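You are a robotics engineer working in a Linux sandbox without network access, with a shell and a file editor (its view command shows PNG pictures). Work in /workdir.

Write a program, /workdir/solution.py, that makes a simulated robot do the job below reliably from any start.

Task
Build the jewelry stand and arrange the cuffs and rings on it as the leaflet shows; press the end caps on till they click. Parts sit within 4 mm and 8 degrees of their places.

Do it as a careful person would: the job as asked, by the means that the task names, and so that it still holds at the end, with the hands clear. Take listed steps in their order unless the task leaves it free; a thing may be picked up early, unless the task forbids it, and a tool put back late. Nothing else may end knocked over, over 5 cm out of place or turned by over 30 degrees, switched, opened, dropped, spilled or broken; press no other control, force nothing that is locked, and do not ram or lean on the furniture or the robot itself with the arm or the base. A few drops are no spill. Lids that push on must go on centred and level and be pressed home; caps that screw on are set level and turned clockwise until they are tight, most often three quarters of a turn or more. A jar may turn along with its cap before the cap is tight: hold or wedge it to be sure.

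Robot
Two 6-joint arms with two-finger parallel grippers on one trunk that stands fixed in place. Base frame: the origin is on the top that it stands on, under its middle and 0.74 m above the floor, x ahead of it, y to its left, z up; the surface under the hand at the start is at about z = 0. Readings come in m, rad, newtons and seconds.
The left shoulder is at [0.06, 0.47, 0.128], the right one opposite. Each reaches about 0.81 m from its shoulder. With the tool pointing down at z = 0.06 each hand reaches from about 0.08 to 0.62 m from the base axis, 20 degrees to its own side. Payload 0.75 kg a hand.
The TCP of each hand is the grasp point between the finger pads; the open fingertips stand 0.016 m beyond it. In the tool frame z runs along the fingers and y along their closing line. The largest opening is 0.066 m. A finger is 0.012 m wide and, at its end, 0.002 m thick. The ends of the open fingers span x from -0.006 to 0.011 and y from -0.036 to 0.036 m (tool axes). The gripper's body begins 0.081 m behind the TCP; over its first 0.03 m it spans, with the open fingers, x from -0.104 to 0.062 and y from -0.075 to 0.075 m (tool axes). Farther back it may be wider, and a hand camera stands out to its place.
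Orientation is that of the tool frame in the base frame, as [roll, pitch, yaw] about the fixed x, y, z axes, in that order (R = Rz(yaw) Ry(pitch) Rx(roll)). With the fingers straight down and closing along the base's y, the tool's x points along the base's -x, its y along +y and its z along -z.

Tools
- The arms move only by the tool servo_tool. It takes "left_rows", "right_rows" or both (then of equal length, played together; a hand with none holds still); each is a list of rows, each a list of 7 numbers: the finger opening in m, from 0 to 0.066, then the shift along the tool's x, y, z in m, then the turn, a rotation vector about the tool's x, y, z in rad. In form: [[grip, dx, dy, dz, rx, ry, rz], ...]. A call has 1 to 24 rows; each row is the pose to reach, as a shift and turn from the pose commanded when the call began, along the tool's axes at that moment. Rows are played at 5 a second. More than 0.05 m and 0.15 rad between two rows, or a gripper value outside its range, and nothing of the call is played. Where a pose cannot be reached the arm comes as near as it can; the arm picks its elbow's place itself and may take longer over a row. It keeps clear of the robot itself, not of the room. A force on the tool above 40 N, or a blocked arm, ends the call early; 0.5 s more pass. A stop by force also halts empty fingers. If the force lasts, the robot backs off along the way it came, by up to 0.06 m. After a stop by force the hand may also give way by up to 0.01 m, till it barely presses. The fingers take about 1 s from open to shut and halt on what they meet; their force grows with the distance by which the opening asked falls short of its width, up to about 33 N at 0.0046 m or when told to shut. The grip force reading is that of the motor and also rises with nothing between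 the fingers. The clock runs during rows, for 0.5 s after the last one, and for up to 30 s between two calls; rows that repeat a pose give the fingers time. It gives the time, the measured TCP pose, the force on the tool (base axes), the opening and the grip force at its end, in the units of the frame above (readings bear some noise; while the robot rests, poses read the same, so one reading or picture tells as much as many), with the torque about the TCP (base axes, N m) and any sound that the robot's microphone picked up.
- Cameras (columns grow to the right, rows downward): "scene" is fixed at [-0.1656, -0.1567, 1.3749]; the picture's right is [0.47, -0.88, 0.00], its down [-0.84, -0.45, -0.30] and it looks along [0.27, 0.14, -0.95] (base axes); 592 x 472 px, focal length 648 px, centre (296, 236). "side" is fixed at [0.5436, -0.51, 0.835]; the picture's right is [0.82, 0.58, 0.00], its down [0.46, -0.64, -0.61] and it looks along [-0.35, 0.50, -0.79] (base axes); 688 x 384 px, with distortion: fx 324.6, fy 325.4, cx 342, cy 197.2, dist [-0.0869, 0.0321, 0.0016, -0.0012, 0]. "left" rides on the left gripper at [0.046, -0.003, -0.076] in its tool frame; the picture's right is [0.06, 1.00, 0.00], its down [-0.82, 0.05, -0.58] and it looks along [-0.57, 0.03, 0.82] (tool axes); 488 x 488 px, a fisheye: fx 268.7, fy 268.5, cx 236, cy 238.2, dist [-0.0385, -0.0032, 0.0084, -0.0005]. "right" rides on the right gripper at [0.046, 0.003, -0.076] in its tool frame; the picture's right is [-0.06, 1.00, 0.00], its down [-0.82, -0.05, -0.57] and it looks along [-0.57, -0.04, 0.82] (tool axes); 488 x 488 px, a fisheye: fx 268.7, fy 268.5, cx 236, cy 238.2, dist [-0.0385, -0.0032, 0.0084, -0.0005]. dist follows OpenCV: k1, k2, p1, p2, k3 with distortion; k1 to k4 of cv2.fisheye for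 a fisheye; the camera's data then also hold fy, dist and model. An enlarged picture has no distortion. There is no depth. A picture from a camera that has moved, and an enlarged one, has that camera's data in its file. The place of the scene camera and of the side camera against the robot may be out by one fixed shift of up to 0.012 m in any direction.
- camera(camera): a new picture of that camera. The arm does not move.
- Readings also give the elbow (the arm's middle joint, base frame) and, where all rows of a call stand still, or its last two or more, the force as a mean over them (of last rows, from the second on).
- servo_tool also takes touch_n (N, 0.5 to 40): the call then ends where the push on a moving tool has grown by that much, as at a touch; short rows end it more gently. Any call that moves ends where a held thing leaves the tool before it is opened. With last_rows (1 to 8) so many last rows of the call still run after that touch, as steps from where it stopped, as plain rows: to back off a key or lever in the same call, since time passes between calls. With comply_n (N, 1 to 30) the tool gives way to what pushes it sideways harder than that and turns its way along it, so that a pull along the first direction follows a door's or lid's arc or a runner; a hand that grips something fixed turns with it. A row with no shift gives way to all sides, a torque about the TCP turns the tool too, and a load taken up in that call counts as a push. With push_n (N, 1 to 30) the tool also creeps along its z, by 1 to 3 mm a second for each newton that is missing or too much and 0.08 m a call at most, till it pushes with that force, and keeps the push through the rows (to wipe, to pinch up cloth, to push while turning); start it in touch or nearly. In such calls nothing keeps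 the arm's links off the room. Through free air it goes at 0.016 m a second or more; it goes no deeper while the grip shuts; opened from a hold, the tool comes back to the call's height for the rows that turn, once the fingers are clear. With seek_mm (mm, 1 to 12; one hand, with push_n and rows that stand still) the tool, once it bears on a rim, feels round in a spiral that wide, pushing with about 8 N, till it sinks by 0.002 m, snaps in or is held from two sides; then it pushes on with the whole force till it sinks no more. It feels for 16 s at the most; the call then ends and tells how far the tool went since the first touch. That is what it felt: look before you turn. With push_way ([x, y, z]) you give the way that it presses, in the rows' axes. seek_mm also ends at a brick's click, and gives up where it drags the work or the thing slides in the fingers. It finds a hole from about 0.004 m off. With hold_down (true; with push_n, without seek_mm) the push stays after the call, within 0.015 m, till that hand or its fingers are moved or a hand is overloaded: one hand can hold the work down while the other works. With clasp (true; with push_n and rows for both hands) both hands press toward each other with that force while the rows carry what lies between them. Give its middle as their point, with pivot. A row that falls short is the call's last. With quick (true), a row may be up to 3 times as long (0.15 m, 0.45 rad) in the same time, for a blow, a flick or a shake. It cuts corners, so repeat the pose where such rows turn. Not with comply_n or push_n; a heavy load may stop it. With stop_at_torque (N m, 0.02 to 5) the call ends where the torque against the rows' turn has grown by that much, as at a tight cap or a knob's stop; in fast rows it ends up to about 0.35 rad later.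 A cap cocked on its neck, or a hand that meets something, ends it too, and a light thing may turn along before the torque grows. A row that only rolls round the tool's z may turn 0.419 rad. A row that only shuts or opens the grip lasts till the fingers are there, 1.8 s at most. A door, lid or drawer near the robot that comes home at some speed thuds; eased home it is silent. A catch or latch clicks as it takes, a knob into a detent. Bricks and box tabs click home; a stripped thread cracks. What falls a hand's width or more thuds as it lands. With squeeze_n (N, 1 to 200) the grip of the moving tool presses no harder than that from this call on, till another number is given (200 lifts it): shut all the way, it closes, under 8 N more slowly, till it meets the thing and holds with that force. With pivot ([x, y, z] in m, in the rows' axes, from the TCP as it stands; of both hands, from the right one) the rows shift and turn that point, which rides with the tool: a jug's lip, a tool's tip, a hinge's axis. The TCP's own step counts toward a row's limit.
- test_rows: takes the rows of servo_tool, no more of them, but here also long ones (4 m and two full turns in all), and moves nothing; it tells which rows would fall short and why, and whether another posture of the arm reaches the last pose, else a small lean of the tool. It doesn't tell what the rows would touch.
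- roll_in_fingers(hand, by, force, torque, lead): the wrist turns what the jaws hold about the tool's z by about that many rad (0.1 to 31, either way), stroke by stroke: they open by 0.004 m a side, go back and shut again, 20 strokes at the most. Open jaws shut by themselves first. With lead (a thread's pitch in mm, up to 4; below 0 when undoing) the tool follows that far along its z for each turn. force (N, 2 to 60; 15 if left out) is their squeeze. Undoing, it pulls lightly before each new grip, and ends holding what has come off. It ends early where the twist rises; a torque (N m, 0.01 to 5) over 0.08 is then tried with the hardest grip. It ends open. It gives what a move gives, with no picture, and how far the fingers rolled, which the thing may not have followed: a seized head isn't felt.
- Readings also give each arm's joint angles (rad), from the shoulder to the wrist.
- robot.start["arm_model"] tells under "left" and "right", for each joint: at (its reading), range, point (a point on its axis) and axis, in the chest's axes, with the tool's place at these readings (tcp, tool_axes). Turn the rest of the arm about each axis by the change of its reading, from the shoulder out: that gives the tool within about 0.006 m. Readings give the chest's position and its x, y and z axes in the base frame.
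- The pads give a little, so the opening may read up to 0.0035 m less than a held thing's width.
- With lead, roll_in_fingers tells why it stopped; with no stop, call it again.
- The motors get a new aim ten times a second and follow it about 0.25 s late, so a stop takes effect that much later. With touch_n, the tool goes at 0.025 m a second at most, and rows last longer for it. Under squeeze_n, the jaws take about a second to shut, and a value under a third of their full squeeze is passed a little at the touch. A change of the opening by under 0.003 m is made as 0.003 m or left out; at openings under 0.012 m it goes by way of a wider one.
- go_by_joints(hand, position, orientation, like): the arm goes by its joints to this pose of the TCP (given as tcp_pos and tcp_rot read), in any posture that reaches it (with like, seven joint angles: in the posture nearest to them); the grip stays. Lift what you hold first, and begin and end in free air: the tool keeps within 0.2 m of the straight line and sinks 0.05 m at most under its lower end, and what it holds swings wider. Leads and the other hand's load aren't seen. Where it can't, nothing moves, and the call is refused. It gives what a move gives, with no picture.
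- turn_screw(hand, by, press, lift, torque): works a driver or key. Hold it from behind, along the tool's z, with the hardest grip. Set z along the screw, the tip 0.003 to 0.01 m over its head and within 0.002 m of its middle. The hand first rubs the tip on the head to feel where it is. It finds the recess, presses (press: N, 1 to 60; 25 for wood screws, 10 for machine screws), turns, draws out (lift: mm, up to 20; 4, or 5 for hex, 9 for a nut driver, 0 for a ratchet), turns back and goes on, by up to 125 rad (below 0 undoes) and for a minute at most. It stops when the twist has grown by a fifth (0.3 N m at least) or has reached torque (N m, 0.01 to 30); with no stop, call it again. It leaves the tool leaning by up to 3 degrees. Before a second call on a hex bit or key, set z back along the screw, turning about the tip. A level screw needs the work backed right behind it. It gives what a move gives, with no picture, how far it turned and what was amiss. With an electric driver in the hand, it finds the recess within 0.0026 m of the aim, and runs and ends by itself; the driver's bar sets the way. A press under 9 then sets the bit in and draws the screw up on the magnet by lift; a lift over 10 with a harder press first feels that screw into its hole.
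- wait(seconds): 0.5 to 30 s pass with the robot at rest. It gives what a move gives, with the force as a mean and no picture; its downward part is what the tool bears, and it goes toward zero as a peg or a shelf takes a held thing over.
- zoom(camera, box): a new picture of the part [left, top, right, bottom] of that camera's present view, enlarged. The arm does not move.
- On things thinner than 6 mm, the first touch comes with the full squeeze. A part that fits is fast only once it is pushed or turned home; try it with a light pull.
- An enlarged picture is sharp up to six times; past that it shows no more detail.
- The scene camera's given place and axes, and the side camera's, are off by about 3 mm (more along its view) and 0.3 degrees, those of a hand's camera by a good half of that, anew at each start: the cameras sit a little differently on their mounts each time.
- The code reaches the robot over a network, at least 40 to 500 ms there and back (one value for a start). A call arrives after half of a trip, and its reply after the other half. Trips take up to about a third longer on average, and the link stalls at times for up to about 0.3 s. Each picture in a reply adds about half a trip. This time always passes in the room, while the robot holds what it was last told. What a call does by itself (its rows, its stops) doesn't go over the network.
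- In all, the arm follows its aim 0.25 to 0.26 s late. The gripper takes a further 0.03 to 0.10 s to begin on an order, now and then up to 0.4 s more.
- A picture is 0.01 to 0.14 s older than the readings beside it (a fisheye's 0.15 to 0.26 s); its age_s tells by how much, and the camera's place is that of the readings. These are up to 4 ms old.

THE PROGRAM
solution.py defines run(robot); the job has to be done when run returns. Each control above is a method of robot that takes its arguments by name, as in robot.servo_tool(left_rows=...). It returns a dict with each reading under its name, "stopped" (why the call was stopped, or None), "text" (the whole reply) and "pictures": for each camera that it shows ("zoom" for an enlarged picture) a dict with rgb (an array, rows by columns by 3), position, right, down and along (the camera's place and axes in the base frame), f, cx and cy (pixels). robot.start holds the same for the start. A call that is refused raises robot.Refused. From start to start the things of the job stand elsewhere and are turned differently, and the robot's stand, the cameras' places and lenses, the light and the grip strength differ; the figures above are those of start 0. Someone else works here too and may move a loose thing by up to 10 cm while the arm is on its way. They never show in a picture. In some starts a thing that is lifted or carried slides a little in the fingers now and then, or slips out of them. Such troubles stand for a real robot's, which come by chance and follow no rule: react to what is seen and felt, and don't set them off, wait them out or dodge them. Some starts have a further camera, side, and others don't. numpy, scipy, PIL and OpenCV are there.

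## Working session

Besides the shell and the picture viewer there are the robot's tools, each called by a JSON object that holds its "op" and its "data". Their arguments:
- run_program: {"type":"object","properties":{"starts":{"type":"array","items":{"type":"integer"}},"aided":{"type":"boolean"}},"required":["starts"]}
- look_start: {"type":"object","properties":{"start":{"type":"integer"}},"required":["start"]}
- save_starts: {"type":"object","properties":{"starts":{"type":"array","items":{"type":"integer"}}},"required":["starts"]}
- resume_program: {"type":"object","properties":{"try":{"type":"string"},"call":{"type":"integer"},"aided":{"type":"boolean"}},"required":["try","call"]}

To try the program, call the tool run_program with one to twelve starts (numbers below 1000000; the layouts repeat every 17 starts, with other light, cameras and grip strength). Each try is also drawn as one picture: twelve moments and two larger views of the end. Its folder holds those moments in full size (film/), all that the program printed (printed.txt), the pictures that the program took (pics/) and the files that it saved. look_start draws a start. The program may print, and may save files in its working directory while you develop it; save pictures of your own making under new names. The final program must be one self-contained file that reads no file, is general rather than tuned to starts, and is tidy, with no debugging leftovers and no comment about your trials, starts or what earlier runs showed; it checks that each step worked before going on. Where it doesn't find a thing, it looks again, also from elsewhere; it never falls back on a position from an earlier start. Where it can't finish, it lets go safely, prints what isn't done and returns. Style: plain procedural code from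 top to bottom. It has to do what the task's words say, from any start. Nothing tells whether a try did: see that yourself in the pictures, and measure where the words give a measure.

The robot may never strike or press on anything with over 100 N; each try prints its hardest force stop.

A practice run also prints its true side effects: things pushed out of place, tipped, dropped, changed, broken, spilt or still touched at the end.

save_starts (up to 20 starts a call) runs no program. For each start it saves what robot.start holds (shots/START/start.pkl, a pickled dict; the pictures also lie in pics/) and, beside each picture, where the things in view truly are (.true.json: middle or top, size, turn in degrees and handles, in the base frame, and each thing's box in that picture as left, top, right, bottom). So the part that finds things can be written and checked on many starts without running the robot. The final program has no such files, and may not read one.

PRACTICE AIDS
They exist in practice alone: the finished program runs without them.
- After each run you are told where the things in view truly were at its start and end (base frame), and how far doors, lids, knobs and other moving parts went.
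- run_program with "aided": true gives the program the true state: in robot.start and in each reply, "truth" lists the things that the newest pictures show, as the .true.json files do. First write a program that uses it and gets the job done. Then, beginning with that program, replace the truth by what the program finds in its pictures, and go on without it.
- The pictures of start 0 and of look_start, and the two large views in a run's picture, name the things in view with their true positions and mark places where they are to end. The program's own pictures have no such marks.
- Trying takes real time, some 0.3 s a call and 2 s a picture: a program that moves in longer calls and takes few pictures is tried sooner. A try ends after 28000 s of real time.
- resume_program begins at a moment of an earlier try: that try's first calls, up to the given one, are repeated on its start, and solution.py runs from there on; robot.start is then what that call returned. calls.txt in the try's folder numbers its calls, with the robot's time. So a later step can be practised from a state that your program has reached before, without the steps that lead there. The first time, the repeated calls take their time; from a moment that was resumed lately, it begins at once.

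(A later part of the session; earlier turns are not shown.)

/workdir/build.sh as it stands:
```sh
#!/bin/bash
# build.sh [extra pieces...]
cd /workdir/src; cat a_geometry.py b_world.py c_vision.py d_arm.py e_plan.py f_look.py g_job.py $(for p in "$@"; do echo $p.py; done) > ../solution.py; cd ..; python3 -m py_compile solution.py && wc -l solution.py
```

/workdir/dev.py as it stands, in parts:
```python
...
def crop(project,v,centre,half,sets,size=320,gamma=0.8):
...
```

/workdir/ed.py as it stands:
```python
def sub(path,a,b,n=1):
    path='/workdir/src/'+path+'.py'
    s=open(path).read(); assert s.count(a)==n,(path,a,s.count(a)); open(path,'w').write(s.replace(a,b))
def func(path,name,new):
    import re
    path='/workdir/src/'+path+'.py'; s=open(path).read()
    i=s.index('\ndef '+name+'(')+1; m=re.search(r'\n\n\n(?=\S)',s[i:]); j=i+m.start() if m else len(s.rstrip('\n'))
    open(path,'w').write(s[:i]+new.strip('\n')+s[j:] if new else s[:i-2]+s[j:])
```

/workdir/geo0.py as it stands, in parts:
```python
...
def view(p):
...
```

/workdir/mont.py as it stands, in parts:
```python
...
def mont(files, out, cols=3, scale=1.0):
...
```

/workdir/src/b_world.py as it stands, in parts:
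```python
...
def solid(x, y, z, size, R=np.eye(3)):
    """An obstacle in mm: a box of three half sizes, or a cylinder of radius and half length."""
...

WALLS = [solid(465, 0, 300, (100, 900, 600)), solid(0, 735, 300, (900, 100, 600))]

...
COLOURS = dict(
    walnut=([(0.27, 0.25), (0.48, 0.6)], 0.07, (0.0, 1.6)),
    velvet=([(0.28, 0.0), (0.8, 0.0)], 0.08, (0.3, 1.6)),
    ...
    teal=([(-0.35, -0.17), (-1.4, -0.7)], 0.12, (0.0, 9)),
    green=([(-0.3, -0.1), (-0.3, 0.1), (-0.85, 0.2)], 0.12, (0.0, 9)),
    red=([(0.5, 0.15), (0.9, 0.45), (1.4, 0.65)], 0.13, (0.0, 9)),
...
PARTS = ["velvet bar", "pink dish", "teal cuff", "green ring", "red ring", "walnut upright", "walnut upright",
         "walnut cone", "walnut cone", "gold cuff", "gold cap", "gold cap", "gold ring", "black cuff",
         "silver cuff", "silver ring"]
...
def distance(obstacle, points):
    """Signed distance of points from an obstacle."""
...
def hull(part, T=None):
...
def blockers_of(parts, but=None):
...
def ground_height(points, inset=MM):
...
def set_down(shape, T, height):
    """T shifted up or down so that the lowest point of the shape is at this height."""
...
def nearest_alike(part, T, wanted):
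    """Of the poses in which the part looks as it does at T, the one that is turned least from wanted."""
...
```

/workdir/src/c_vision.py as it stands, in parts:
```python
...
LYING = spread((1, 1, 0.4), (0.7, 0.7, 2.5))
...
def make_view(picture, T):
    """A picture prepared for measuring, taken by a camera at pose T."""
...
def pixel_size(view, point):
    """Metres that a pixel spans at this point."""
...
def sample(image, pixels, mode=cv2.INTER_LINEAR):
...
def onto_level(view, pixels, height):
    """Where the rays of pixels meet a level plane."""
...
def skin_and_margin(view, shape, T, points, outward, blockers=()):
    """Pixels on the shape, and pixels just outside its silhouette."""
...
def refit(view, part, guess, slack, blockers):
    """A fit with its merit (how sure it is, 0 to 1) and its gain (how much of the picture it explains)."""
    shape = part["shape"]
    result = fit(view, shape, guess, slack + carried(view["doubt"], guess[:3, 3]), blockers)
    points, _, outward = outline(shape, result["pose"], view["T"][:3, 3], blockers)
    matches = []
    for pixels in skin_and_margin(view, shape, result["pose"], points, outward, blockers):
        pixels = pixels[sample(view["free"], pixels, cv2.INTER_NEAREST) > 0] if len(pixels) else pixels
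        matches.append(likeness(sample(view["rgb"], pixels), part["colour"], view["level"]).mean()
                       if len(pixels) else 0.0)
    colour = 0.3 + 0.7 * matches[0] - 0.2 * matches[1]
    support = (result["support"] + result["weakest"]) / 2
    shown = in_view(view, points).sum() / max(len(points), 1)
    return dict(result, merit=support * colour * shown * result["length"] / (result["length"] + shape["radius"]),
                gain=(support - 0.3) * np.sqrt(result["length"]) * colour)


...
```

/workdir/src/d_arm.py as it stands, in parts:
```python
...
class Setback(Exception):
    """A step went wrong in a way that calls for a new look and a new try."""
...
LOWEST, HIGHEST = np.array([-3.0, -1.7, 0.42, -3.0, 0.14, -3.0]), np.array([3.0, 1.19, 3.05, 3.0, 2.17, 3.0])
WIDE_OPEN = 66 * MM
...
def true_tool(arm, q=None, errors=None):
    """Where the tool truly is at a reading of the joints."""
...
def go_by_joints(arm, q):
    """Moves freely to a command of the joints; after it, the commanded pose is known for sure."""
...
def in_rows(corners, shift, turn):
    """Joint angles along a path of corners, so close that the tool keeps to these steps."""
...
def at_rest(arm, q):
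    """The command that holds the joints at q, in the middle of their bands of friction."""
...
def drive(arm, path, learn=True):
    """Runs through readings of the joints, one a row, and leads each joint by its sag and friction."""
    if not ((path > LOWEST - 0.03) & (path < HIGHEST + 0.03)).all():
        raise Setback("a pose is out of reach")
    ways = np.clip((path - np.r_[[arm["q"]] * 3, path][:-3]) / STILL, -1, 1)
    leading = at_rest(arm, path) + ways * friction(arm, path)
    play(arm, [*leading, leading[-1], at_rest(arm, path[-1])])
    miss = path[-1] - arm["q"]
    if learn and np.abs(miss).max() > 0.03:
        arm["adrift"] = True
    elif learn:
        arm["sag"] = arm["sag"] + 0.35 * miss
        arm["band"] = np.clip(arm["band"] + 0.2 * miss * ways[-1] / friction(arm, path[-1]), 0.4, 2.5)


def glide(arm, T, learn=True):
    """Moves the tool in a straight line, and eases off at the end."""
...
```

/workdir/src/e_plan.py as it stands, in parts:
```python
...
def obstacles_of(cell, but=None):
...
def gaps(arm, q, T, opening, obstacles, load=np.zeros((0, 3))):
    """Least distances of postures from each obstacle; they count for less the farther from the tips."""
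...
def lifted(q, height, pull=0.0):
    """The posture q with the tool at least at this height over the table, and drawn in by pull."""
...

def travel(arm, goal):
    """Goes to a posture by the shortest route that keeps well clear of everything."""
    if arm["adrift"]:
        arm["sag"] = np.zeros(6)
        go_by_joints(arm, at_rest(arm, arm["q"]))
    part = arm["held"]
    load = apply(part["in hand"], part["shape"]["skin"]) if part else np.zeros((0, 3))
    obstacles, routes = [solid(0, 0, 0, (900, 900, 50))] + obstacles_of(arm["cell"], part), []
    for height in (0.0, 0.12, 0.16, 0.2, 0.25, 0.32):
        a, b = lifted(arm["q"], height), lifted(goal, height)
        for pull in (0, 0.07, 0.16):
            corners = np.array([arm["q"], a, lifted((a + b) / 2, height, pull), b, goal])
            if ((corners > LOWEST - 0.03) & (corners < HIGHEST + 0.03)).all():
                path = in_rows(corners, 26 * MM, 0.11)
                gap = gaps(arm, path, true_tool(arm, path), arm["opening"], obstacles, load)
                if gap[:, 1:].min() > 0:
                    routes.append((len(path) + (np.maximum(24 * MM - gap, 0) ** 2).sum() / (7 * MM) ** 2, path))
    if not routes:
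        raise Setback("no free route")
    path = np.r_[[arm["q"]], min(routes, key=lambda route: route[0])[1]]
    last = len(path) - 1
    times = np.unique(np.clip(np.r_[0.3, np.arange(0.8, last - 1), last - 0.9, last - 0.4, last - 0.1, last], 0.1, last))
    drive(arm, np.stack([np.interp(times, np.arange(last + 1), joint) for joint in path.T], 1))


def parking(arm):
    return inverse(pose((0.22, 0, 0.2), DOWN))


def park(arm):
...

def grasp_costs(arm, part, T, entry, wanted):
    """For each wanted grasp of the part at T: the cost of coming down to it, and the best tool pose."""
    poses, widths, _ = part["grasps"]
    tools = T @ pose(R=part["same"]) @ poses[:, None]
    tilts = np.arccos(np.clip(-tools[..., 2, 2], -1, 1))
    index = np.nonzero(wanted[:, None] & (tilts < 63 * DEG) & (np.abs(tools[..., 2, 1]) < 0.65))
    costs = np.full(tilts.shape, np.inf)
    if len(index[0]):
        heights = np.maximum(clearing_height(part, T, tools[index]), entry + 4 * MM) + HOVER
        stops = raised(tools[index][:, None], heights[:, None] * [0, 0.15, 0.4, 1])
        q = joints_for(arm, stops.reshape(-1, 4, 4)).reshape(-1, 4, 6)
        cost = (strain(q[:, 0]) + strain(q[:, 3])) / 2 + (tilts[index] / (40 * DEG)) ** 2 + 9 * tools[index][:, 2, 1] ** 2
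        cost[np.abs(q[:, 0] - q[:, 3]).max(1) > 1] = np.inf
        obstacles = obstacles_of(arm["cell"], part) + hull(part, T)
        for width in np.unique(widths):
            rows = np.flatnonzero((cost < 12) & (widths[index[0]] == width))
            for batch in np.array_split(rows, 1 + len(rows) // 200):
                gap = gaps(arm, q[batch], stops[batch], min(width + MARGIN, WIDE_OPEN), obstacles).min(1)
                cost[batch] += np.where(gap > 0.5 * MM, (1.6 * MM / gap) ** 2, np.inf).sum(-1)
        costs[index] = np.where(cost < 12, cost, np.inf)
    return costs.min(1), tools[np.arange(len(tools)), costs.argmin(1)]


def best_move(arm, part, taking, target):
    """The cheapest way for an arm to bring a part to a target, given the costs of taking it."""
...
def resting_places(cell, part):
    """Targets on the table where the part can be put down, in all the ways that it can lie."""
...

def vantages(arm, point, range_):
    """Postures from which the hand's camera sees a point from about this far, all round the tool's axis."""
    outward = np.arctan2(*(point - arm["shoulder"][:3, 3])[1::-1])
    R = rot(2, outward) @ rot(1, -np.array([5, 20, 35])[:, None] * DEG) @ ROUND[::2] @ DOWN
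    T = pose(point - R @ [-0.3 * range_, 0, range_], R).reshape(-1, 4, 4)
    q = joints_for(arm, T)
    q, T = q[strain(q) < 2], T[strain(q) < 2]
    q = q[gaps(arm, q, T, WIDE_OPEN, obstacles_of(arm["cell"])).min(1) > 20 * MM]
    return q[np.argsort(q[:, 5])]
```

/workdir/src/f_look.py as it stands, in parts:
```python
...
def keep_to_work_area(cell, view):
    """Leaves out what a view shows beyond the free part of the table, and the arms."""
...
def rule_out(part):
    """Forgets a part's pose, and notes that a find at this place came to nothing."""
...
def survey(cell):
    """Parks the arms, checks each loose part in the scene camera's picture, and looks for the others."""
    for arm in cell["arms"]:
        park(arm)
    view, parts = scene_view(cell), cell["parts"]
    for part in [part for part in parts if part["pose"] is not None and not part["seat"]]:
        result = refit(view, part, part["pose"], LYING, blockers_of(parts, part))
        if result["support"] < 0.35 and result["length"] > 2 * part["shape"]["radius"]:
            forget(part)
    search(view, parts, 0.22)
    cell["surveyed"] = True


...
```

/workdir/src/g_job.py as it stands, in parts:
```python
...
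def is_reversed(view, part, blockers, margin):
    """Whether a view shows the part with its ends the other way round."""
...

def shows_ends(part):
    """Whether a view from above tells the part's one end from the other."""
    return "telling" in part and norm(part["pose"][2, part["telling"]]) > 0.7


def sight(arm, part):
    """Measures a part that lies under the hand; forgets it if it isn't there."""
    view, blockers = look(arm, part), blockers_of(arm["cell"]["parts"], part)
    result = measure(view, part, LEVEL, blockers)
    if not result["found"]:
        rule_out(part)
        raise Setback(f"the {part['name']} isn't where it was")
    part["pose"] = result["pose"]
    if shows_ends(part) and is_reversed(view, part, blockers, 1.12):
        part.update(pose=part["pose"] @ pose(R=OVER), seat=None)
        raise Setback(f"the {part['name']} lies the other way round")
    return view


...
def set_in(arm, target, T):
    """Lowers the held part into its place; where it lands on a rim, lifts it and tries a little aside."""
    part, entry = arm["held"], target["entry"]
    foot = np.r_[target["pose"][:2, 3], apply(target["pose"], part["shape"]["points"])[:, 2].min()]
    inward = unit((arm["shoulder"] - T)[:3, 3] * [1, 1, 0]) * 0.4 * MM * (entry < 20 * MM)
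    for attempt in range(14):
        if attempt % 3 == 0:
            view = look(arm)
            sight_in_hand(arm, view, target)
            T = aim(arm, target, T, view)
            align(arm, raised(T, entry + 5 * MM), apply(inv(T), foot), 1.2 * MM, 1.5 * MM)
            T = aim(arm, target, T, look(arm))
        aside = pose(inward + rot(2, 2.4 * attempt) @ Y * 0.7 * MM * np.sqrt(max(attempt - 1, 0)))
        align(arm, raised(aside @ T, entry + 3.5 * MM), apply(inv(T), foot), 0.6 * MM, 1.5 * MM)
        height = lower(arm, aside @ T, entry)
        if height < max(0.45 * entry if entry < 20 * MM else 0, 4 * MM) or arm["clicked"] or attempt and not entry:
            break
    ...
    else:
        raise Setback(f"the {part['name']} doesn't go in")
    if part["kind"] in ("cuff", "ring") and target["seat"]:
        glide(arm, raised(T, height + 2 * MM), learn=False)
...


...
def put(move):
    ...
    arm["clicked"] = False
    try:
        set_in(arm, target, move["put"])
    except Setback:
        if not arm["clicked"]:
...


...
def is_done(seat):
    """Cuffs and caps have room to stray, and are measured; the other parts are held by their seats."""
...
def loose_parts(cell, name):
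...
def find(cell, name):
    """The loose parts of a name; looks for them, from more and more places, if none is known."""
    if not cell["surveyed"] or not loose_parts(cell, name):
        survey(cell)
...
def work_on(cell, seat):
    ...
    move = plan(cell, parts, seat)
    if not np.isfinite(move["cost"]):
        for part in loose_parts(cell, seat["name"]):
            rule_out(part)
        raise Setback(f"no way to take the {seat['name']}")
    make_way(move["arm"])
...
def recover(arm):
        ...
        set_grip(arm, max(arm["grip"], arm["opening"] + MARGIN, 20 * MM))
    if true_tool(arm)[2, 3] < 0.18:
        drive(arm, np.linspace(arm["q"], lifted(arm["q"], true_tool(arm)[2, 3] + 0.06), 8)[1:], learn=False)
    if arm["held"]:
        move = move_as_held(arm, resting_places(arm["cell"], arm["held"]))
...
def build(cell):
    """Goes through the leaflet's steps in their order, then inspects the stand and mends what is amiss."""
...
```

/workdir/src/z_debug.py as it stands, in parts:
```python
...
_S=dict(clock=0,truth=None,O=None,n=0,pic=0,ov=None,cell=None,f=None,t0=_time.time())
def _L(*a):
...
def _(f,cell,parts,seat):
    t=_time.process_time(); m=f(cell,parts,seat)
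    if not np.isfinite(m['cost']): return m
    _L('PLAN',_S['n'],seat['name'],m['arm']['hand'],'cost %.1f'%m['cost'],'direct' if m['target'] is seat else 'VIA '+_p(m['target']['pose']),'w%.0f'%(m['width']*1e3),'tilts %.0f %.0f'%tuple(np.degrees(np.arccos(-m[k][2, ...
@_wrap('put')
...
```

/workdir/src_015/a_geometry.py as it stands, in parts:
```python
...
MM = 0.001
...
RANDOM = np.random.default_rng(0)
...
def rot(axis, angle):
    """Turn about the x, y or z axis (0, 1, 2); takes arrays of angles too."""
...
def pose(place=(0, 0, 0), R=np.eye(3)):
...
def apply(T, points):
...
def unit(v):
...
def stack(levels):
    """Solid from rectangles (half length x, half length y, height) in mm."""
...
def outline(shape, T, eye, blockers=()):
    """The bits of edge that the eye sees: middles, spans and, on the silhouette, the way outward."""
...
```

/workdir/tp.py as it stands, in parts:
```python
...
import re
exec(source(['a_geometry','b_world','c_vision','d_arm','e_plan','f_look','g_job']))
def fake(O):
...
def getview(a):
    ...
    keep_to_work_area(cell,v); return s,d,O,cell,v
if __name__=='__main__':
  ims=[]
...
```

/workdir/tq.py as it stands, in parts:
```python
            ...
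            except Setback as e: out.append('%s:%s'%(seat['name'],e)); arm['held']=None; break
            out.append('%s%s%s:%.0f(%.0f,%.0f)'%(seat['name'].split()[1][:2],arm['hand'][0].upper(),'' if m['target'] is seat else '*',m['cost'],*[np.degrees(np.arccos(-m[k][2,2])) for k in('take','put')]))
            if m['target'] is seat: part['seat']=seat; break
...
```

```bash
cd /workdir && awk '/PLAN 155/,0' runs/022_start1028/log.txt | sed -E 's/ +/ /g; s/\[ /[/g; s/ \]/]/g; s/ sag .*//' | cut -c1-190
```

```text
260 PLAN 155 velvet bar left cost 2.6 direct w32 tilts 30 30 1.0s
271 travel 157 l 11s q [-29. 7. 116. -32. 49. -100.] miss [0.9 0.8 1.2 2.9 -0.3 -4.8] 
272 look 159 l sup 0.89 len 0.45 corr [3.1 3.6 0.7] [-1.9 1.4 -1.6] rest [0.4 -0.2 -0. -1.7 -1.5 -0.6]
272 sight 159 velvet bar 0.72/0.69 0.72/0.70 0.59/0.42 0.73/0.70 0.73/0.70 0.73/0.70 0.72/0.70 0.73/0.71 moved [-0.4 -0.2 -0.2 0. 0. -0.2] [-15.2 244.6 24.8][15. -0. 90.] err[-0.2 -0.4 -0.2]
274 glide 160 z60.5 miss [0.6 -0.6 0.2 0.7 -0.8 3.1] F [0. -0.2 -1.7]
275 look 162 l sup 0.90 len 0.32 corr [0.5 0.9 0.1] [-0.1 0. 0.2] rest [0.5 -0.2 -0.4 -1.8 -1.9 -0.5]
275 sight 162 velvet bar 0.73/0.69 0.74/0.71 0.63/0.43 0.75/0.73 moved [0. -0. -0.2 -0. 0. -0.] [-15.2 244.6 24.6][15. -0. 90.] err[-0.2 -0.4 -0.4] tilt 15/0
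277 glide 163 z60.2 miss [-0.5 -1. 0.2 -3.5 2.1 3.4] F [-0.3 -0.1 -0.2]
278 glide 164 z60.2 miss [0.3 -0. -0.2 -1.3 -0.6 2.9] F [1.1 -0.2 -0.7]
280 glide 165 z29.7 miss [-0.1 0.6 0.2 1.1 -1.1 -0.1] F [-0.2 -0.6 0.6]
281 glide 166 z26.7 miss [-1. 0.1 -0.1 0.4 2.7 -9.1] F [-1.5 -0.1 0.]
282 glide 167 z26.7 miss [0.3 0.2 0.2 -2.1 -1.4 2.5] F [-0.1 -0.4 -0.3]
284 grip 0.0 -> 30.5 28.9
286 glide 169 z82.5 miss [-0.3 0.9 -2.8 2.6 1.5 3.3] F [0.6 -1.2 -1.] err[-0.2 -0.3 -0.7] tilt 15/1
291 travel 170 l 5s q [-50. 41. 45. -16. 73. -140.] miss [-5. 1.4 -3.4 -0.3 9.1 -3.2] 
292 look 172 l sup 0.79 len 0.44 corr [-2.7 -0.1 -2.4] [0.7 -0.2 0.9] rest [-0.4 -0. -0.4 1.2 -0.8 2.2]
292 inhand 172 0.75 0.75 0.78 slid [-1.4 0.1 -0.7 -0. 0.8 0.] err[-0.3 0.5 -0.4] tilt 15/0
292 aim 0.59 0.00 goal [0.2 -0.6 0.] err[-0.3 0.5 -0.4] tilt 15/0
294 glide 173 z149.4 miss [1.8 1.1 -3.3 6.9 4.2 2.1] F [-2.2 2.9 -2.4]
295 glide 174 z149.4 miss [-0.1 -0.4 -4.8 7.2 0.7 0.4] F [-0.3 1. -2.]
297 glide 175 z149.4 miss [0. -0.1 -2.5 4.7 5.6 -3.8] F [-0.4 -0.2 -1.]
298 glide 176 z149.4 miss [0.4 -0.3 -1.1 1. 1.1 -1.3] F [0.4 -1.6 -1.4]
299 look 178 l sup 0.77 len 0.44 corr [0.2 1.3 -1.] [0.1 -0.3 -0.1] rest [-0.4 0.2 -0.5 0.9 -1.8 2.8]
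299 aim 0.00 0.00 goal [0.2 -0.6 0.] err[-0.5 1.4 -0.9] tilt 15/1
300 glide 179 z146.0 miss [-0.2 0.7 -1.3 2.6 0.9 -0.2] F [-2. 3.1 -1.9]
302 glide 180 z143.5 miss [1.8 -0.7 1.4 -5.9 -6.6 4.2] F [3. -2.8 0.4] err[-0. 1.7 -0.5] tilt 15/1
303 glide 181 z141.0 miss [-0.8 -0.1 0.3 0.5 4.3 -1.2] F [-2.1 2.6 -2.3] err[-0.7 1.3 -1.1] tilt 15/0
304 glide 182 z138.5 miss [0.8 -0.4 2.8 -2.1 -5.8 -1.7] F [1.8 -1.7 -1.1] err[-0. 1. -1.2] tilt 15/1
305 glide 183 z126.5 miss [-0.1 -0.3 0.3 -3.9 -0.7 2.9] F [1.4 -1.2 0.] err[0.1 1.1 -0.6] tilt 15/1
307 glide 184 z114.5 miss [-1. 1.1 -1.4 3. 1.7 -3.1] F [-0.8 3.2 -1.9] err[0.2 1.5 -0.3] tilt 15/1
308 glide 185 z102.5 miss [0.5 -0.8 2.4 -3.5 -2.4 -1.3] F [0.2 -0.4 -1.8] err[-0.3 1.6 -0.6] tilt 15/1
309 glide 186 z100.0 miss [0.7 -0.8 1.4 -2.4 -2.5 -0.7] F [0. 0.3 -2.1] err[-0.1 1.6 -1.] tilt 15/1
310 glide 187 z97.5 miss [1.2 -2. 2.7 -12.9 -5.6 3.9] F [3.4 -5.3 1.5] err[0.4 1.4 -0.2] tilt 15/1
312 glide 188 z95.0 miss [0.9 -1.3 4.9 -8.1 -5.5 0.6] F [0.6 0.6 3.1] err[0.1 1. -0.6] tilt 15/1
312 lower 188 -0.6 of 44 [36.1 -2. 97.4][15. 0. 90.] err[0.1 1. -0.6] tilt 15/1
313 grip 40.5 -> 40.6 0.0
315 glide 190 z144.2 miss [1.2 -0.9 4.8 -9.5 -9.8 1.3] F [0.8 -0.4 0.6] 
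316 look 192 l sup 0.71 len 0.71 corr [1.3 1.4 -1.5] [0.9 -0.3 0.1] rest [-0.8 0.1 -0.5 -0.2 -2.8 4.]
316 sight 192 velvet bar 0.71/0.70 0.73/0.71 moved [-1.1 -1.3 -0.6 0.1 0. 0.1] [35. -3.3 97.4][15. 0. 90.] err[0. -0.3 -0.6] tilt 15/15
316 PUT velvet bar seated [35. -3.3 97.4][15. 0. 90.]
316 END calls 192 cpu 35 real 326
```

```bash
cd /workdir && export OMP_NUM_THREADS=1 OPENBLAS_NUM_THREADS=1 && cat > e3.py <<'EOF'
from ed import *
sub('b_world','solid(0, 735, 300','solid(0, 742, 300')
func('e_plan','travel','''
def travel(arm, goal):
    """Goes to a posture by the shortest route that keeps well clear of everything."""
    if arm["adrift"]:
        arm["sag"] = np.zeros(6)
        go_by_joints(arm, at_rest(arm, arm["q"]))
    part = arm["held"]
    load = apply(part["in hand"], part["shape"]["skin"]) if part else np.zeros((0, 3))
    obstacles, routes = [solid(0, 0, 0, (900, 900, 50))] + obstacles_of(arm["cell"], part), []
    usual = [[(height, 0), (height, pull), (height, 0)]
             for height in (0.0, 0.12, 0.16, 0.2, 0.25, 0.32) for pull in (0, 0.07, 0.16)]
    for count, (first, middle, last) in enumerate([*usual, *RANDOM.uniform((0, -0.12), (0.32, 0.1), (250, 3, 2))]):
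        a, b = lifted(arm["q"], *first), lifted(goal, *last)
        corners = np.array([arm["q"], a, lifted((a + b) / 2, *middle), b, goal])
        if ((corners > LOWEST - 0.03) & (corners < HIGHEST + 0.03)).all():
            path = np.r_[corners[:1], in_rows(corners, 26 * MM, 0.11)]
            gap = gaps(arm, path, true_tool(arm, path), arm["opening"], obstacles, load)
            if (gap >= np.minimum(gap[0], 0.5 * MM) - 1e-6)[:, 1:].all():
                routes.append((len(path) + (np.maximum(24 * MM - gap, 0) ** 2).sum() / (7 * MM) ** 2, path))
        if count >= len(usual) and len(routes) > 5:
            break
    if not routes:
        raise Setback("no free route")
    path = min(routes, key=lambda route: route[0])[1]
    end = len(path) - 1
    times = np.unique(np.clip(np.r_[0.3, np.arange(0.8, end - 1), end - 0.9, end - 0.4, end - 0.1, end], 0.1, end))
    drive(arm, np.stack([np.interp(times, np.arange(end + 1), joint) for joint in path.T], 1))
''')
sub('g_job','''    if true_tool(arm)[2, 3] < 0.18:
        drive(arm, np.linspace(arm["q"], lifted(arm["q"], true_tool(arm)[2, 3] + 0.06), 8)[1:], learn=False)
''','''    path = np.array([lifted(arm["q"], height) for height in true_tool(arm)[2, 3] + np.arange(1, 8) * 8 * MM])
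    path = path[gaps(arm, path, true_tool(arm, path), arm["opening"], WALLS).min(1) > 0]
    if len(path) and true_tool(arm)[2, 3] < 0.18:
        drive(arm, path, learn=False)
''')
sub('g_job','''def shows_ends(part):
    """Whether a view from above tells the part's one end from the other."""
    return "telling" in part and norm(part["pose"][2, part["telling"]]) > 0.7''','''def shows_ends(part, ray=Z):
    """Whether a view from above, or along some other ray, tells the part's one end from the other."""
    return "telling" in part and norm(unit(ray) @ part["pose"][:3, part["telling"]]) > 0.75''')
sub('g_job','''if shows_ends(part) and is_reversed(''','''if shows_ends(part) and shows_ends(part, (part["pose"] - view["T"])[:3, 3]) and is_reversed(''')
sub('g_job','''if part["kind"] in ("cuff", "ring") and target["seat"]:''','''if part["kind"] in ("bar", "cuff", "ring") and target["seat"]:''')
sub('c_vision','''    return dict(result, merit=support * colour * shown * result["length"] / (result["length"] + shape["radius"]),
                gain=''','''    return dict(result, merit=support * colour * shown * result["length"] / (result["length"] + shape["radius"]),
                match=matches[0], gain=''')
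EOF
python3 e3.py && cat > cm.py <<'EOF'
from tp import *
import collections
D=collections.defaultdict(list)
for r in sorted(glob.glob('runs/02[0-2]_start*')):
    f=sorted(glob.glob(r+'/ov/state*.pkl'))
    if not f: continue
    d=pickle.load(open(f[0],'rb')); cell=fake(d['O'])
    w=pickle.load(open(sorted(glob.glob(r+'/view*.pkl'))[0],'rb'))
    v=make_view(dict(rgb=w['rgb'],f=w['f'][0],cx=w['centre'][0]+.5,cy=w['centre'][1]+.5),w['T']); keep_to_work_area(cell,v)
    for p,x in zip(cell['parts'],d['parts']): p['pose']=x[0]
    for p in cell['parts']:
        if p['pose'] is not None:
            q=refit(v,p,p['pose'],LYING,blockers_of(cell['parts'],p)); D[p['name']].append((q['match'],q['support'],q['merit']))
for k,x in D.items(): print(k,np.sort(np.array(x),0)[:4].T.round(2).tolist())
EOF
python3 cm.py
```

```text
velvet bar [[0.44, 0.44, 0.62, 0.76], [0.73, 0.73, 0.76, 0.76], [0.34, 0.34, 0.41, 0.46]]
pink dish [[0.35, 0.35, 0.45, 0.45], [0.64, 0.77, 0.77, 0.79], [0.38, 0.38, 0.44, 0.44]]
teal cuff [[0.83, 0.83, 0.85, 0.85], [0.72, 0.74, 0.77, 0.78], [0.54, 0.58, 0.58, 0.58]]
green ring [[0.38, 0.45, 0.47, 0.47], [0.68, 0.71, 0.71, 0.77], [0.35, 0.38, 0.38, 0.44]]
red ring [[0.46, 0.46, 0.63, 0.72], [0.74, 0.74, 0.74, 0.76], [0.41, 0.41, 0.49, 0.55]]
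walnut upright [[0.11, 0.52, 0.57, 0.57], [0.65, 0.7, 0.7, 0.71], [0.25, 0.42, 0.42, 0.47]]
walnut cone [[0.38, 0.38, 0.47, 0.47], [0.81, 0.84, 0.84, 0.84], [0.32, 0.32, 0.33, 0.33]]
gold cuff [[0.58, 0.58, 0.7, 0.75], [0.76, 0.76, 0.78, 0.79], [0.47, 0.47, 0.51, 0.53]]
gold cap [[0.6, 0.75, 0.75, 0.78], [0.71, 0.73, 0.73, 0.74], [0.48, 0.5, 0.51, 0.53]]
gold ring [[0.35, 0.67, 0.67, 0.72], [0.73, 0.75, 0.76, 0.76], [0.35, 0.46, 0.46, 0.54]]
black cuff [[0.54, 0.54, 0.58, 0.58], [0.73, 0.74, 0.74, 0.75], [0.42, 0.42, 0.44, 0.45]]
silver cuff [[0.58, 0.68, 0.72, 0.72], [0.67, 0.68, 0.68, 0.69], [0.39, 0.41, 0.42, 0.42]]
silver ring [[0.74, 0.78, 0.78, 0.86], [0.57, 0.57, 0.68, 0.68], [0.4, 0.4, 0.44, 0.44]]
```

```bash
cd /workdir && export OMP_NUM_THREADS=1 OPENBLAS_NUM_THREADS=1 && cat > cm.py <<'EOF'
from tp import *
ims=[]
for r,k in [(r,0) for r in sorted(glob.glob('runs/02[0-2]_start*'))]+[('runs/022_start1032',1)]:
    f=sorted(glob.glob(r+'/ov/state*.pkl'))
    if not f: continue
    d=pickle.load(open(f[0],'rb')); cell=fake(d['O'])
    w=pickle.load(open(sorted(glob.glob(r+'/view*.pkl'))[k],'rb'))
    v=make_view(dict(rgb=w['rgb'],f=w['f'][0],cx=w['centre'][0]+.5,cy=w['centre'][1]+.5),w['T']); keep_to_work_area(cell,v)
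    for p,x in zip(cell['parts'],d['parts']): p['pose']=x[0]
    for p in cell['parts']:
        if p['pose'] is not None:
            q=refit(v,p,p['pose'],LYING,blockers_of(cell['parts'],p))
            if q['match']<0.4:
                pts,_,out=outline(p['shape'],q['pose'],v['T'][:3,3]); px=skin_and_margin(v,p['shape'],q['pose'],pts,out)[0]; c=np.median(sample(v['rgb'],px),0); l=np.log(c+12)
                print(r,k,p['name'],'match %.2f sup %.2f weak %.2f'%(q['match'],q['support'],q['weakest']),c,'hue %.2f %.2f'%(l[0]-l[1],(l[0]+l[1])/2-l[2]),'br %.2f'%(c.mean()/v['level']))
                ims.append(crop(project,v,p['pose'][:3,3],max(30,p['shape']['radius']*1.3/pixel_size(v,p['pose'][:3,3])),[],200))
mont(ims,'v/m1.png',6)
EOF
python3 cm.py
```

```text
runs/020_start1021 0 gold ring match 0.35 sup 0.75 weak 0.70 [124.11  98.28  72.42] hue 0.21 0.37 br 1.21
runs/020_start1029 0 pink dish match 0.35 sup 0.79 weak 0.77 [242.19 146.74 153.44] hue 0.47 0.19 br 1.71
runs/020_start1029 0 walnut cone match 0.38 sup 0.88 weak 0.85 [114.38  65.69  36.45] hue 0.49 0.72 br 0.68
runs/021_start1020 0 green ring match 0.38 sup 0.68 weak 0.66 [72.19 93.99 63.25] hue -0.23 0.23 br 0.87
runs/021_start1029 0 pink dish match 0.35 sup 0.79 weak 0.77 [242.19 146.74 153.44] hue 0.47 0.19 br 1.71
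runs/021_start1029 0 walnut cone match 0.38 sup 0.88 weak 0.85 [114.38  65.69  36.45] hue 0.49 0.72 br 0.68
runs/022_start1025 0 walnut upright match 0.11 sup 0.78 weak 0.75 [112.72  93.55  92.97] hue 0.17 0.09 br 1.12
runs/022_start1032 1 velvet bar match 0.00 sup 0.36 weak 0.10 [89.23 67.08 50.  ] hue 0.25 0.37 br 0.81
runs/022_start1032 1 walnut upright match 0.19 sup 0.05 weak 0.04 [68.59 73.14 91.84] hue -0.05 -0.23 br 0.92
runs/022_start1032 1 walnut upright match 0.00 sup 0.07 weak 0.06 [ 72.72  81.36 103.14] hue -0.10 -0.26 br 1.01
```

View /workdir/v/m1.png

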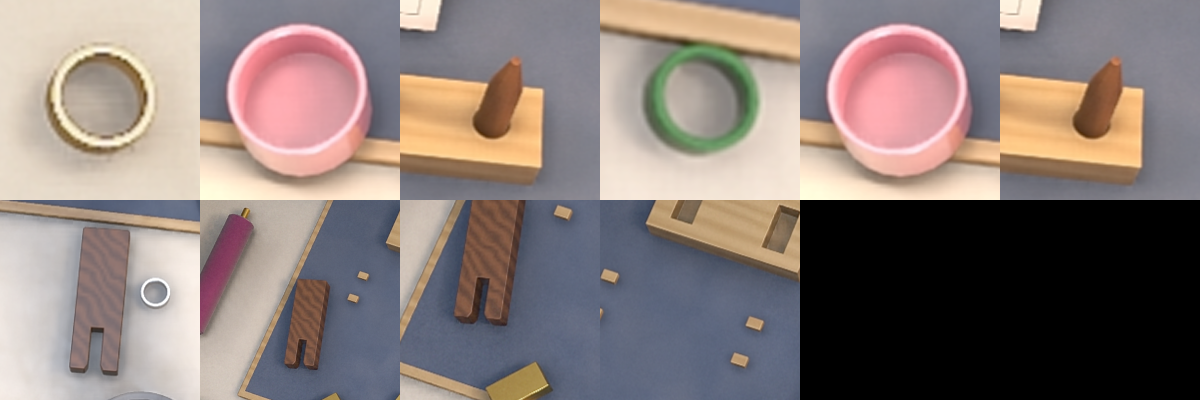

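```bash
cd /workdir && export OMP_NUM_THREADS=1 OPENBLAS_NUM_THREADS=1 && cat > cm.py <<'EOF'
from tp import *
import collections
def hue(c): l=np.log(c+12); return np.stack([l[...,0]-l[...,1],(l[...,0]+l[...,1])/2-l[...,2]],-1)
def mat(view):
    rows, columns = np.nonzero(view["free"][::12, ::12]); places = onto_level(view, np.c_[columns, rows] * 12, 5 * MM); h=ground_height(places)
    c=view['rgb'][rows*12,columns*12]; near=(places[:,0]<0.12)
    return np.median(c[near&(h>0)&(h<0.01)],0),np.median(c[near&(h==0)],0)
D=collections.defaultdict(list); seen=set()
def add(v,cell,tag):
    m,t=mat(v); print(tag,'mat',m.round(),hue(m),'table',t.round(),hue(t))
    for p in cell['parts']:
        if p['pose'] is not None:
            pts,_,out=outline(p['shape'],p['pose'],v['T'][:3,3]); px=skin_and_margin(v,p['shape'],p['pose'],pts,out)[0]; c=np.median(sample(v['rgb'],px),0)
            D[p['name']].append(np.r_[hue(c),hue(m),hue(t),c.mean()/v['level']])
for s in range(17):
    _,d,O,cell,v=getview(str(s))
    for p,T in zip(cell['parts'],pickle.load(open(f'v/found{s}.pkl','rb'))[1]): p['pose']=T
    add(v,cell,s)
for r in sorted(glob.glob('runs/02[0-2]_start*')):
    f=sorted(glob.glob(r+'/ov/state*.pkl'))
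    if not f or r[-4:] in seen: continue
    seen.add(r[-4:]); d=pickle.load(open(f[0],'rb')); cell=fake(d['O'])
    w=pickle.load(open(sorted(glob.glob(r+'/view*.pkl'))[0],'rb'))
    v=make_view(dict(rgb=w['rgb'],f=w['f'][0],cx=w['centre'][0]+.5,cy=w['centre'][1]+.5),w['T']); keep_to_work_area(cell,v)
    for p,x in zip(cell['parts'],d['parts']): p['pose']=x[0]
    add(v,cell,r[-4:])
pickle.dump(dict(D),open('v/hues.pkl','wb'))
for k,x in D.items():
    x=np.array(x); print(k,'mean',x[:,:2].mean(0),'sd',x[:,:2].std(0),'mat-bal',(x[:,:2]-x[:,2:4]).std(0),'table-bal',(x[:,:2]-x[:,4:6]).std(0),'both',(x[:,:2]-x[:,4:6]/2-x[:,2:4]/2).std(0))
EOF
python3 cm.py
```

```text
0 mat [68. 76. 93.] [-0.09 -0.23] table [197. 183. 165.] [0.07 0.13]
1 mat [71. 80. 98.] [-0.1  -0.23] table [200. 189. 173.] [0.05 0.11]
2 mat [69. 76. 89.] [-0.08 -0.18] table [214. 196. 172.] [0.08 0.16]
3 mat [57. 62. 73.] [-0.08 -0.18] table [170. 156. 139.] [0.08 0.15]
4 mat [73. 79. 93.] [-0.07 -0.18] table [204. 189. 170.] [0.07 0.14]
5 mat [69. 79. 97.] [-0.11 -0.24] table [198. 189. 177.] [0.04 0.09]
6 mat [ 85.  92. 111.] [-0.07 -0.2 ] table [222. 205. 184.] [0.08 0.14]
7 mat [ 80.  89. 110.] [-0.09 -0.23] table [218. 199. 179.] [0.09 0.15]
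8 mat [ 85.  90. 107.] [-0.05 -0.18] table [241. 223. 199.] [0.07 0.14]
9 mat [75. 82. 98.] [-0.08 -0.19] table [220. 201. 176.] [0.09 0.17]
10 mat [72. 80. 98.] [-0.09 -0.23] table [203. 186. 168.] [0.08 0.14]
11 mat [ 81.  89. 105.] [-0.08 -0.19] table [244. 224. 194.] [0.08 0.18]
12 mat [ 82.  91. 110.] [-0.1  -0.22] table [232. 220. 198.] [0.05 0.12]
13 mat [72. 80. 98.] [-0.1  -0.23] table [206. 191. 173.] [0.07 0.13]
14 mat [ 74.  82. 100.] [-0.09 -0.23] table [206. 193. 176.] [0.07 0.12]
15 mat [61. 66. 80.] [-0.06 -0.2 ] table [183. 164. 146.] [0.1  0.16]
16 mat [66. 74. 93.] [-0.1  -0.26] table [183. 171. 160.] [0.06 0.09]
1021 mat [75. 80. 94.] [-0.06 -0.17] table [212. 195. 174.] [0.08 0.15]
1023 mat [ 76.  84. 100.] [-0.09 -0.2 ] table [228. 211. 187.] [0.07 0.15]
1029 mat [112. 112. 122.] [ 0.   -0.08] table [254. 254. 216.] [0.   0.15]
1020 mat [ 76.  83. 103.] [-0.08 -0.23] table [224. 206. 191.] [0.08 0.11]
1022 mat [ 76.  84. 100.] [-0.09 -0.2 ] table [215. 198. 174.] [0.08 0.16]
1032 mat [ 74.  81. 101.] [-0.08 -0.23] table [214. 199. 187.] [0.07 0.09]
1025 mat [ 75.  83. 103.] [-0.09 -0.24] table [234. 222. 212.] [0.05 0.07]
1028 mat [67. 75. 93.] [-0.1  -0.24] table [183. 171. 156.] [0.06 0.12]
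velvet bar mean [ 0.66 -0.  ] sd [0.05 0.03] mat-bal [0.04 0.02] table-bal [0.06 0.02] both [0.05 0.01]
pink dish mean [0.39 0.08] sd [0.13 0.05] mat-bal [0.12 0.04] table-bal [0.13 0.05] both [0.13 0.04]
teal cuff mean [-0.99 -0.49] sd [0.1  0.06] mat-bal [0.1  0.06] table-bal [0.1  0.06] both [0.1  0.06]
green ring mean [-0.44  0.11] sd [0.19 0.12] mat-bal [0.2  0.12] table-bal [0.19 0.11] both [0.19 0.11]
red ring mean [0.9  0.41] sd [0.26 0.15] mat-bal [0.26 0.14] table-bal [0.26 0.14] both [0.26 0.14]
walnut upright mean [0.35 0.38] sd [0.09 0.14] mat-bal [0.09 0.14] table-bal [0.09 0.14] both [0.09 0.14]
walnut cone mean [0.38 0.53] sd [0.03 0.06] mat-bal [0.02 0.04] table-bal [0.04 0.06] both [0.03 0.05]
gold cuff mean [0.33 0.89] sd [0.03 0.12] mat-bal [0.03 0.13] table-bal [0.03 0.11] both [0.03 0.12]
gold cap mean [0.18 0.72] sd [0.08 0.22] mat-bal [0.08 0.22] table-bal [0.09 0.22] both [0.08 0.22]
gold ring mean [0.2  0.54] sd [0.1  0.24] mat-bal [0.09 0.23] table-bal [0.09 0.23] both [0.09 0.23]
black cuff mean [0.07 0.01] sd [0.05 0.08] mat-bal [0.04 0.07] table-bal [0.05 0.07] both [0.04 0.07]
silver cuff mean [0.07 0.08] sd [0.05 0.09] mat-bal [0.05 0.07] table-bal [0.05 0.07] both [0.05 0.07]
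silver ring mean [0.02 0.02] sd [0.05 0.08] mat-bal [0.05 0.08] table-bal [0.05 0.08] both [0.05 0.08]
```

```bash
cd /workdir && export OMP_NUM_THREADS=1 OPENBLAS_NUM_THREADS=1 && cat > e3.py <<'EOF'
from ed import *
sub('c_vision','match=matches[0], gain=','gain=')
sub('b_world','walnut=([(0.27, 0.25), (0.48, 0.6)]','walnut=([(0.21, 0.14), (0.27, 0.25), (0.48, 0.66)]')
sub('b_world','(-0.3, 0.1), (-0.85, 0.2)','(-0.29, 0.15), (-0.85, 0.2)')
sub('f_look','''if result["support"] < 0.35 and result["length"]''','''if result["support"] + result["weakest"] < 0.7 and result["length"]''')
sub('e_plan','''def vantages(''','''def clearing_move(cell, part):
    """A move that takes a close neighbour of a part away to a free spot, if there is one."""
    def gap_to(other):
        return min(distance(obstacle, apply(part["pose"], part["shape"]["skin"])).min() for obstacle in hull(other))

    others = [other for other in cell["parts"] if other is not part and other["pose"] is not None and not other["seat"]]
    for other in sorted((other for other in others if gap_to(other) < 50 * MM), key=gap_to):
        takings = takings_of(cell, [other])
        for target in resting_places(cell, other):
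            move = min((best_move(*taking, target) for taking in takings), key=lambda move: move["cost"])
            if np.isfinite(move["cost"]):
                return move
    return None


def vantages(''')
func('e_plan','plan','''
def takings_of(cell, parts):
    """For each part and each arm, the costs of all the ways to take the part."""
    return [(arm, part, grasp_costs(arm, part, part["pose"], 0)) for part in parts for arm in cell["arms"]]


def plan(cell, parts, seat):
    """The next move toward a seat: straight there if that is easy, else to a place where it gets easier."""
    takings = takings_of(cell, parts)
    best = min((best_move(*taking, seat) for taking in takings), key=lambda move: move["cost"])
    if best["cost"] > 10:
        _, part, _ = min(takings, key=lambda taking: taking[2][0].min())
        takings = [taking for taking in takings if taking[1] is part]
        puttings = [(arm, part, grasp_costs(arm, part, seat["pose"], seat["entry"])) for arm in cell["arms"]]
        for target in resting_places(cell, part):
            move = min((best_move(*taking, target) for taking in takings), key=lambda move: move["cost"])
            if move["cost"] + 5 < best["cost"]:
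                onward = min(best_move(*putting, target)["cost"] for putting in puttings)
                move["cost"] += 2 + min(onward, 40 - 10 * nearest_alike(part, target["pose"], seat["pose"])[2, 2])
                best = min(best, move, key=lambda move: move["cost"])
            if best["cost"] < 13:
                break
    return best if np.isfinite(best["cost"]) else clearing_move(cell, part)
''')
sub('e_plan','def grasp_costs(arm, part, T, entry, wanted):','def grasp_costs(arm, part, T, entry, wanted=True):')
sub('e_plan','np.nonzero(wanted[:, None] & ','np.nonzero(np.reshape(wanted, (-1, 1)) & ')
sub('g_job','''    if not np.isfinite(move["cost"]):
        for part in loose_parts(cell, seat["name"]):
            rule_out(part)
''','''    if not move:
        for part in loose_parts(cell, seat["name"]):
            rule_out(part)
''')
sub('z_debug',"    if not np.isfinite(m['cost']): return m\n    _L('PLAN',_S['n'],seat['name'],","    if not m: return m\n    _L('PLAN',_S['n'],m['part']['name'],")
EOF
python3 e3.py && cat > mc.py <<'EOF'
import tp,io,contextlib
from tp import *
G=tp.__dict__; S={}
def drive(arm,path,learn=True):
    if not ((path > LOWEST - 0.03) & (path < HIGHEST + 0.03)).all(): raise Setback("a pose is out of reach")
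    arm['q']=arm['command']=path[-1]; S['rows']+=len(path)
def set_grip(arm,o): arm['grip']=arm['opening']=S['w'] if o==0 else min(o,WIDE_OPEN)
_take,_let_go,_travel=take,let_go,travel
def take(m):
    S['w']=m['width']; S['log'].append('%s%s%s:%.0f'%(m['part']['kind'][:2],m['arm']['hand'][0].upper(),'' if m['target']['seat'] else '*' if m['part']['name']==S['seat']['name'] else '!',m['cost'])); _take(m)
def travel(arm,q):
    if not arm['held']: arm['opening']=arm['grip']
    _travel(arm,q)
def let_go(arm):
    p=arm['held']; _let_go(arm); p['true']=p['pose']
def survey(cell):
    for a in cell['arms']: park(a)
    for p in cell['parts']:
        if p['pose'] is None: p['pose']=p['true']
    cell['surveyed']=True
_work=work_on
def work_on(cell,seat): S['seat']=seat; _work(cell,seat)
G.update(drive=drive,set_grip=set_grip,take=take,travel=travel,let_go=let_go,survey=survey,work_on=work_on,note=(lambda f:lambda arm,r:f(arm,r) if r else None)(note),
  look=lambda arm,but=None:dict(tool=true_tool(arm),located=True),sight=lambda arm,part:None,sight_in_hand=lambda *a:None,follow=lambda *a:None,is_reversed=lambda *a:False,
  lower=lambda arm,T,entry:(glide(arm,T),0)[1],push_till_click=lambda arm:arm.update(clicked=True),measure=lambda v,p,*a:dict(found=True,pose=p['pose'],gain=1),hunt=lambda *a:None)
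L=[pickle.load(open(f'v/found{s}.pkl','rb')) for s in range(17)]
def layout(cell,O,rng,gap):
    placed=[]
    for i,p in enumerate(cell['parts']):
        for k in range(500):
            o,P=L[rng.integers(17)]; same=[j for j,n in enumerate(PARTS) if n.split()[1]==p['kind']]; T=P[rng.choice(same)] if p['kind']!='cone' else P[i]
            if T is None: continue
            if p['kind']=='cone': T=p['pockets'][i-7].copy(); break
            T=pose(T[:3,3]+(o-O)*(rng.random()<0.5)+np.r_[rng.normal(0,0.03,2),0],rot(2,rng.uniform(0,7))@T[:3,:3])
            R=min((R for R,_,_ in p['lies']),key=lambda R:-abs(R[2]@T[2,:3])) if p['kind']!='bar' else np.eye(3)
            T=set_down(p['shape'],pose(T[:3,3],rot(2,rng.uniform(0,7))@R),ground_height(T[:3,3])); pts=apply(T,np.r_[p['shape']['skin'],p['shape']['points']]); b=T[:3,3]+O
            if np.ptp(ground_height(pts,0))>0 or ground_height(T[:3,3])>0.01 or pts[:,0].max()>0.11 or b[0]<0.08 or abs(b[1])>0.44 or np.hypot(b[0]-0.06,abs(b[1])-0.47)<0.16: continue
            obs=cell['fixed'][2:]+[h for q in placed for h in hull(q)]
            if min(distance(o,pts).min() for o in obs)>gap: break
        else: return False
        p['pose']=p['true']=T; placed.append(p)
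    return True
if __name__=='__main__':
  for s in range(int(sys.argv[1]),int(sys.argv[2])):
    rng=np.random.default_rng(s); t0=time.time(); S.update(rows=0,log=[])
    O=L[s][0] if s<17 else np.array([rng.choice([.375,.325]),rng.choice([.06,.01,-.04]),0]); cell=fake(O)
    class R: Refused=KeyError; wait=staticmethod(lambda seconds:None)
    cell['robot']=R; cell['surveyed']=True
    for a in cell['arms']: a.update(robot=R,mount=pose((0.046,0,-0.076)),force=0)
    if s<17:
        for p,T in zip(cell['parts'],L[s][1]): p['pose']=p['true']=T
    elif not layout(cell,O,rng,0.005): continue
    start=[p['pose'] for p in cell['parts']]; f=io.StringIO()
    with contextlib.redirect_stdout(f): build(cell)
    und=[x['name'] for x in cell['seats'] if not is_done(x)]; sb=sorted(set(f.getvalue().replace('Setback: ','').split('\n')[:-1]))
    print(s,O[:2]*1e3,'%.0fs'%(time.time()-t0),'FAIL '+und[0] if und else 'ok',*[x for x in S['log'] if x[3]!=':' or int(x[4:])>9][:12],sb or '',flush=True)
    if und: pickle.dump((O,[p['true'] for p in cell['parts']],start),open(f'v/fail{s}.pkl','wb'))
EOF
(timeout 550 python3 mc.py 0 9 > v/mc0.txt 2>&1 &) ; timeout 550 python3 mc.py 9 17 > v/mc1.txt 2>&1; sleep 20; cat v/mc0.txt v/mc1.txt | cut -c1-250
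```

```text
0 [375.  60.] 45s ok cuR*:4 
1 [325.  10.] 50s ok 
2 [375.  10.] 2s FAIL velvet bar ['no velvet bar is in sight']
3 [375.  60.] 45s ok upL*:9 cuR*:4 
4 [325.  10.] 23s FAIL silver ring ['no silver ring is in sight']
5 [375.  60.] 18s FAIL gold cap upR*:9 diR!:1 ['no way to take the gold cap']
6 [375. -40.] 49s ok 
7 [375.  60.] 44s ok cuR*:3 cuR*:4 
8 [375. -40.] 48s ok 
9 [375.  60.] 51s ok cuR*:4 cuR*:11 
10 [375.  10.] 49s ok 
11 [375.  60.] 45s ok cuR*:4 
12 [375.  10.] 47s ok 
13 [375.  60.] 40s ok 
14 [375.  10.] 48s ok 
15 [375.  60.] 47s ok cuR*:4 cuR*:5 
16 [375. -40.] 46s ok upL*:9 
```

```bash
cd /workdir && export OMP_NUM_THREADS=1 OPENBLAS_NUM_THREADS=1 && (python3 tp.py 0 1 2 3 4 5 6 7 8 > v/mc0.txt 2>&1 &) ; python3 tp.py 9 10 11 12 13 14 15 16 > v/mc1.txt 2>&1; sleep 25; cat v/mc0.txt v/mc1.txt | cut -c1-250
```

```text
0 22s min 0.42
1 30s min 0.38
2 35s min 0.00 velvet bar NONE 
    silver cuff m0.29 e[ 3.7 -7.5 -0.9] tilt 0/0
3 14s min 0.45
4 42s min 0.00 black cuff NONE silver ring NONE
5 57s min 0.00 
    gold cap m0.24 e[ -31.6 -212.2   12.6] tilt 83/0 
    gold ring m0.33 e[-55.3 264.1  -9.5] tilt 0/0 
    silver cuff m0.23 e[112.2 461.    9. ] tilt 89/13 silver ring NONE
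6 17s min 0.39 
    silver ring m0.39 e[ 1.9 -4.4 -0.5] tilt 0/0
7 18s min 0.33
8 19s min 0.37 
    silver ring m0.54 e[ 2.4  0.7 -0.5] tilt 0/0
9 31s min 0.41
10 36s min 0.35
11 22s min 0.34
12 22s min 0.36 
    walnut upright m0.58 e[ 0.7  1.2 -3.1] tilt 89/87
13 30s min 0.35 
    gold ring m0.65 e[ 1.5 -0.5 -0.7] tilt 19/0 
    silver ring m0.35 e[ 3.8 -1.4 -0.5] tilt 0/0
14 28s min 0.35
15 23s min 0.25 
    red ring m0.25 e[-0.5 -0.  -0.5] tilt 1/0
16 34s min 0.42
```

```bash
cd /workdir && export OMP_NUM_THREADS=1 OPENBLAS_NUM_THREADS=1 && python3 - <<'EOF'
from tp import *
for s,r in ((2,'022_start1022'),(5,'022_start1025')):
    d=pickle.load(open(sorted(glob.glob(f'runs/{r}/ov/state*'))[0],'rb')); pickle.dump((d['O'],[x[0] for x in d['parts']]),open(f'v/found{s}.pkl','wb')); print([x[0] is None for x in d['parts']].count(True))
O,P=pickle.load(open('v/found4.pkl','rb')); print([t is None for t in load(4)['tiles']])
for i,n in enumerate(PARTS):
    if P[i] is None:
        t=[t for t in load(4)['truth'] if t['name']==n][0]; print(t); P[i]=pose(np.array(t['centre'])-O-[0,0,0.004*('cuff' in n)],rot(2,np.radians(t.get('turn',0))))
pickle.dump((O,P),open('v/found4.pkl','wb'))
EOF
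nohup python3 mc.py 17 60 > v/mc0.txt 2>&1 &
cd /workdir; OMP_NUM_THREADS=1 OPENBLAS_NUM_THREADS=1 nohup python3 mc.py 60 103 > v/mc1.txt 2>&1 &
sleep 560; cat v/mc0.txt v/mc1.txt | cut -c1-250
```

```text
0
0
[True, False, False, False, True, False, False, False]
{'name': 'black cuff', 'centre': [0.383, -0.373, 0.033], 'size': [0.016, 0.055, 0.047], 'yaw': 117.0, 'tilt': 0, 'foot_top_z': [0.009, 0.056]}
{'name': 'silver ring', 'centre': [0.2, -0.375, 0.014], 'size': [0.022, 0.021, 0.009], 'yaw': 150.0, 'tilt': 0, 'foot_top_z': [0.009, 0.018]}
17 [325. -40.] 46s ok 
18 [325.  10.] 47s ok 
19 [325.  10.] 48s ok 
20 [325.  60.] 49s ok cuR!:1 cuR*:5 
21 [375. -40.] 47s ok 
22 [325.  10.] 54s ok 
23 [375. -40.] 43s ok 
24 [375.  60.] 42s ok 
25 [325.  60.] 44s ok cuR*:4 cuR!:1 
26 [325.  10.] 54s ok 
27 [375. -40.] 50s ok 
60 [375.  60.] 40s ok cuR*:4 cuR*:4 
61 [375.  10.] 46s ok 
62 [375.  10.] 52s ok 
63 [375.  10.] 47s ok 
64 [325. -40.] 50s ok cuR*:13 
65 [375.  60.] 51s ok cuR*:4 
66 [325. -40.] 42s ok 
67 [325.  10.] 47s ok 
68 [375.  10.] 48s ok 
69 [375.  10.] 50s ok 
70 [325.  10.] 51s ok 
```

```bash
cd /workdir && ./build.sh z_debug && cp -r src src_022
```

```text
1914 solution.py
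```

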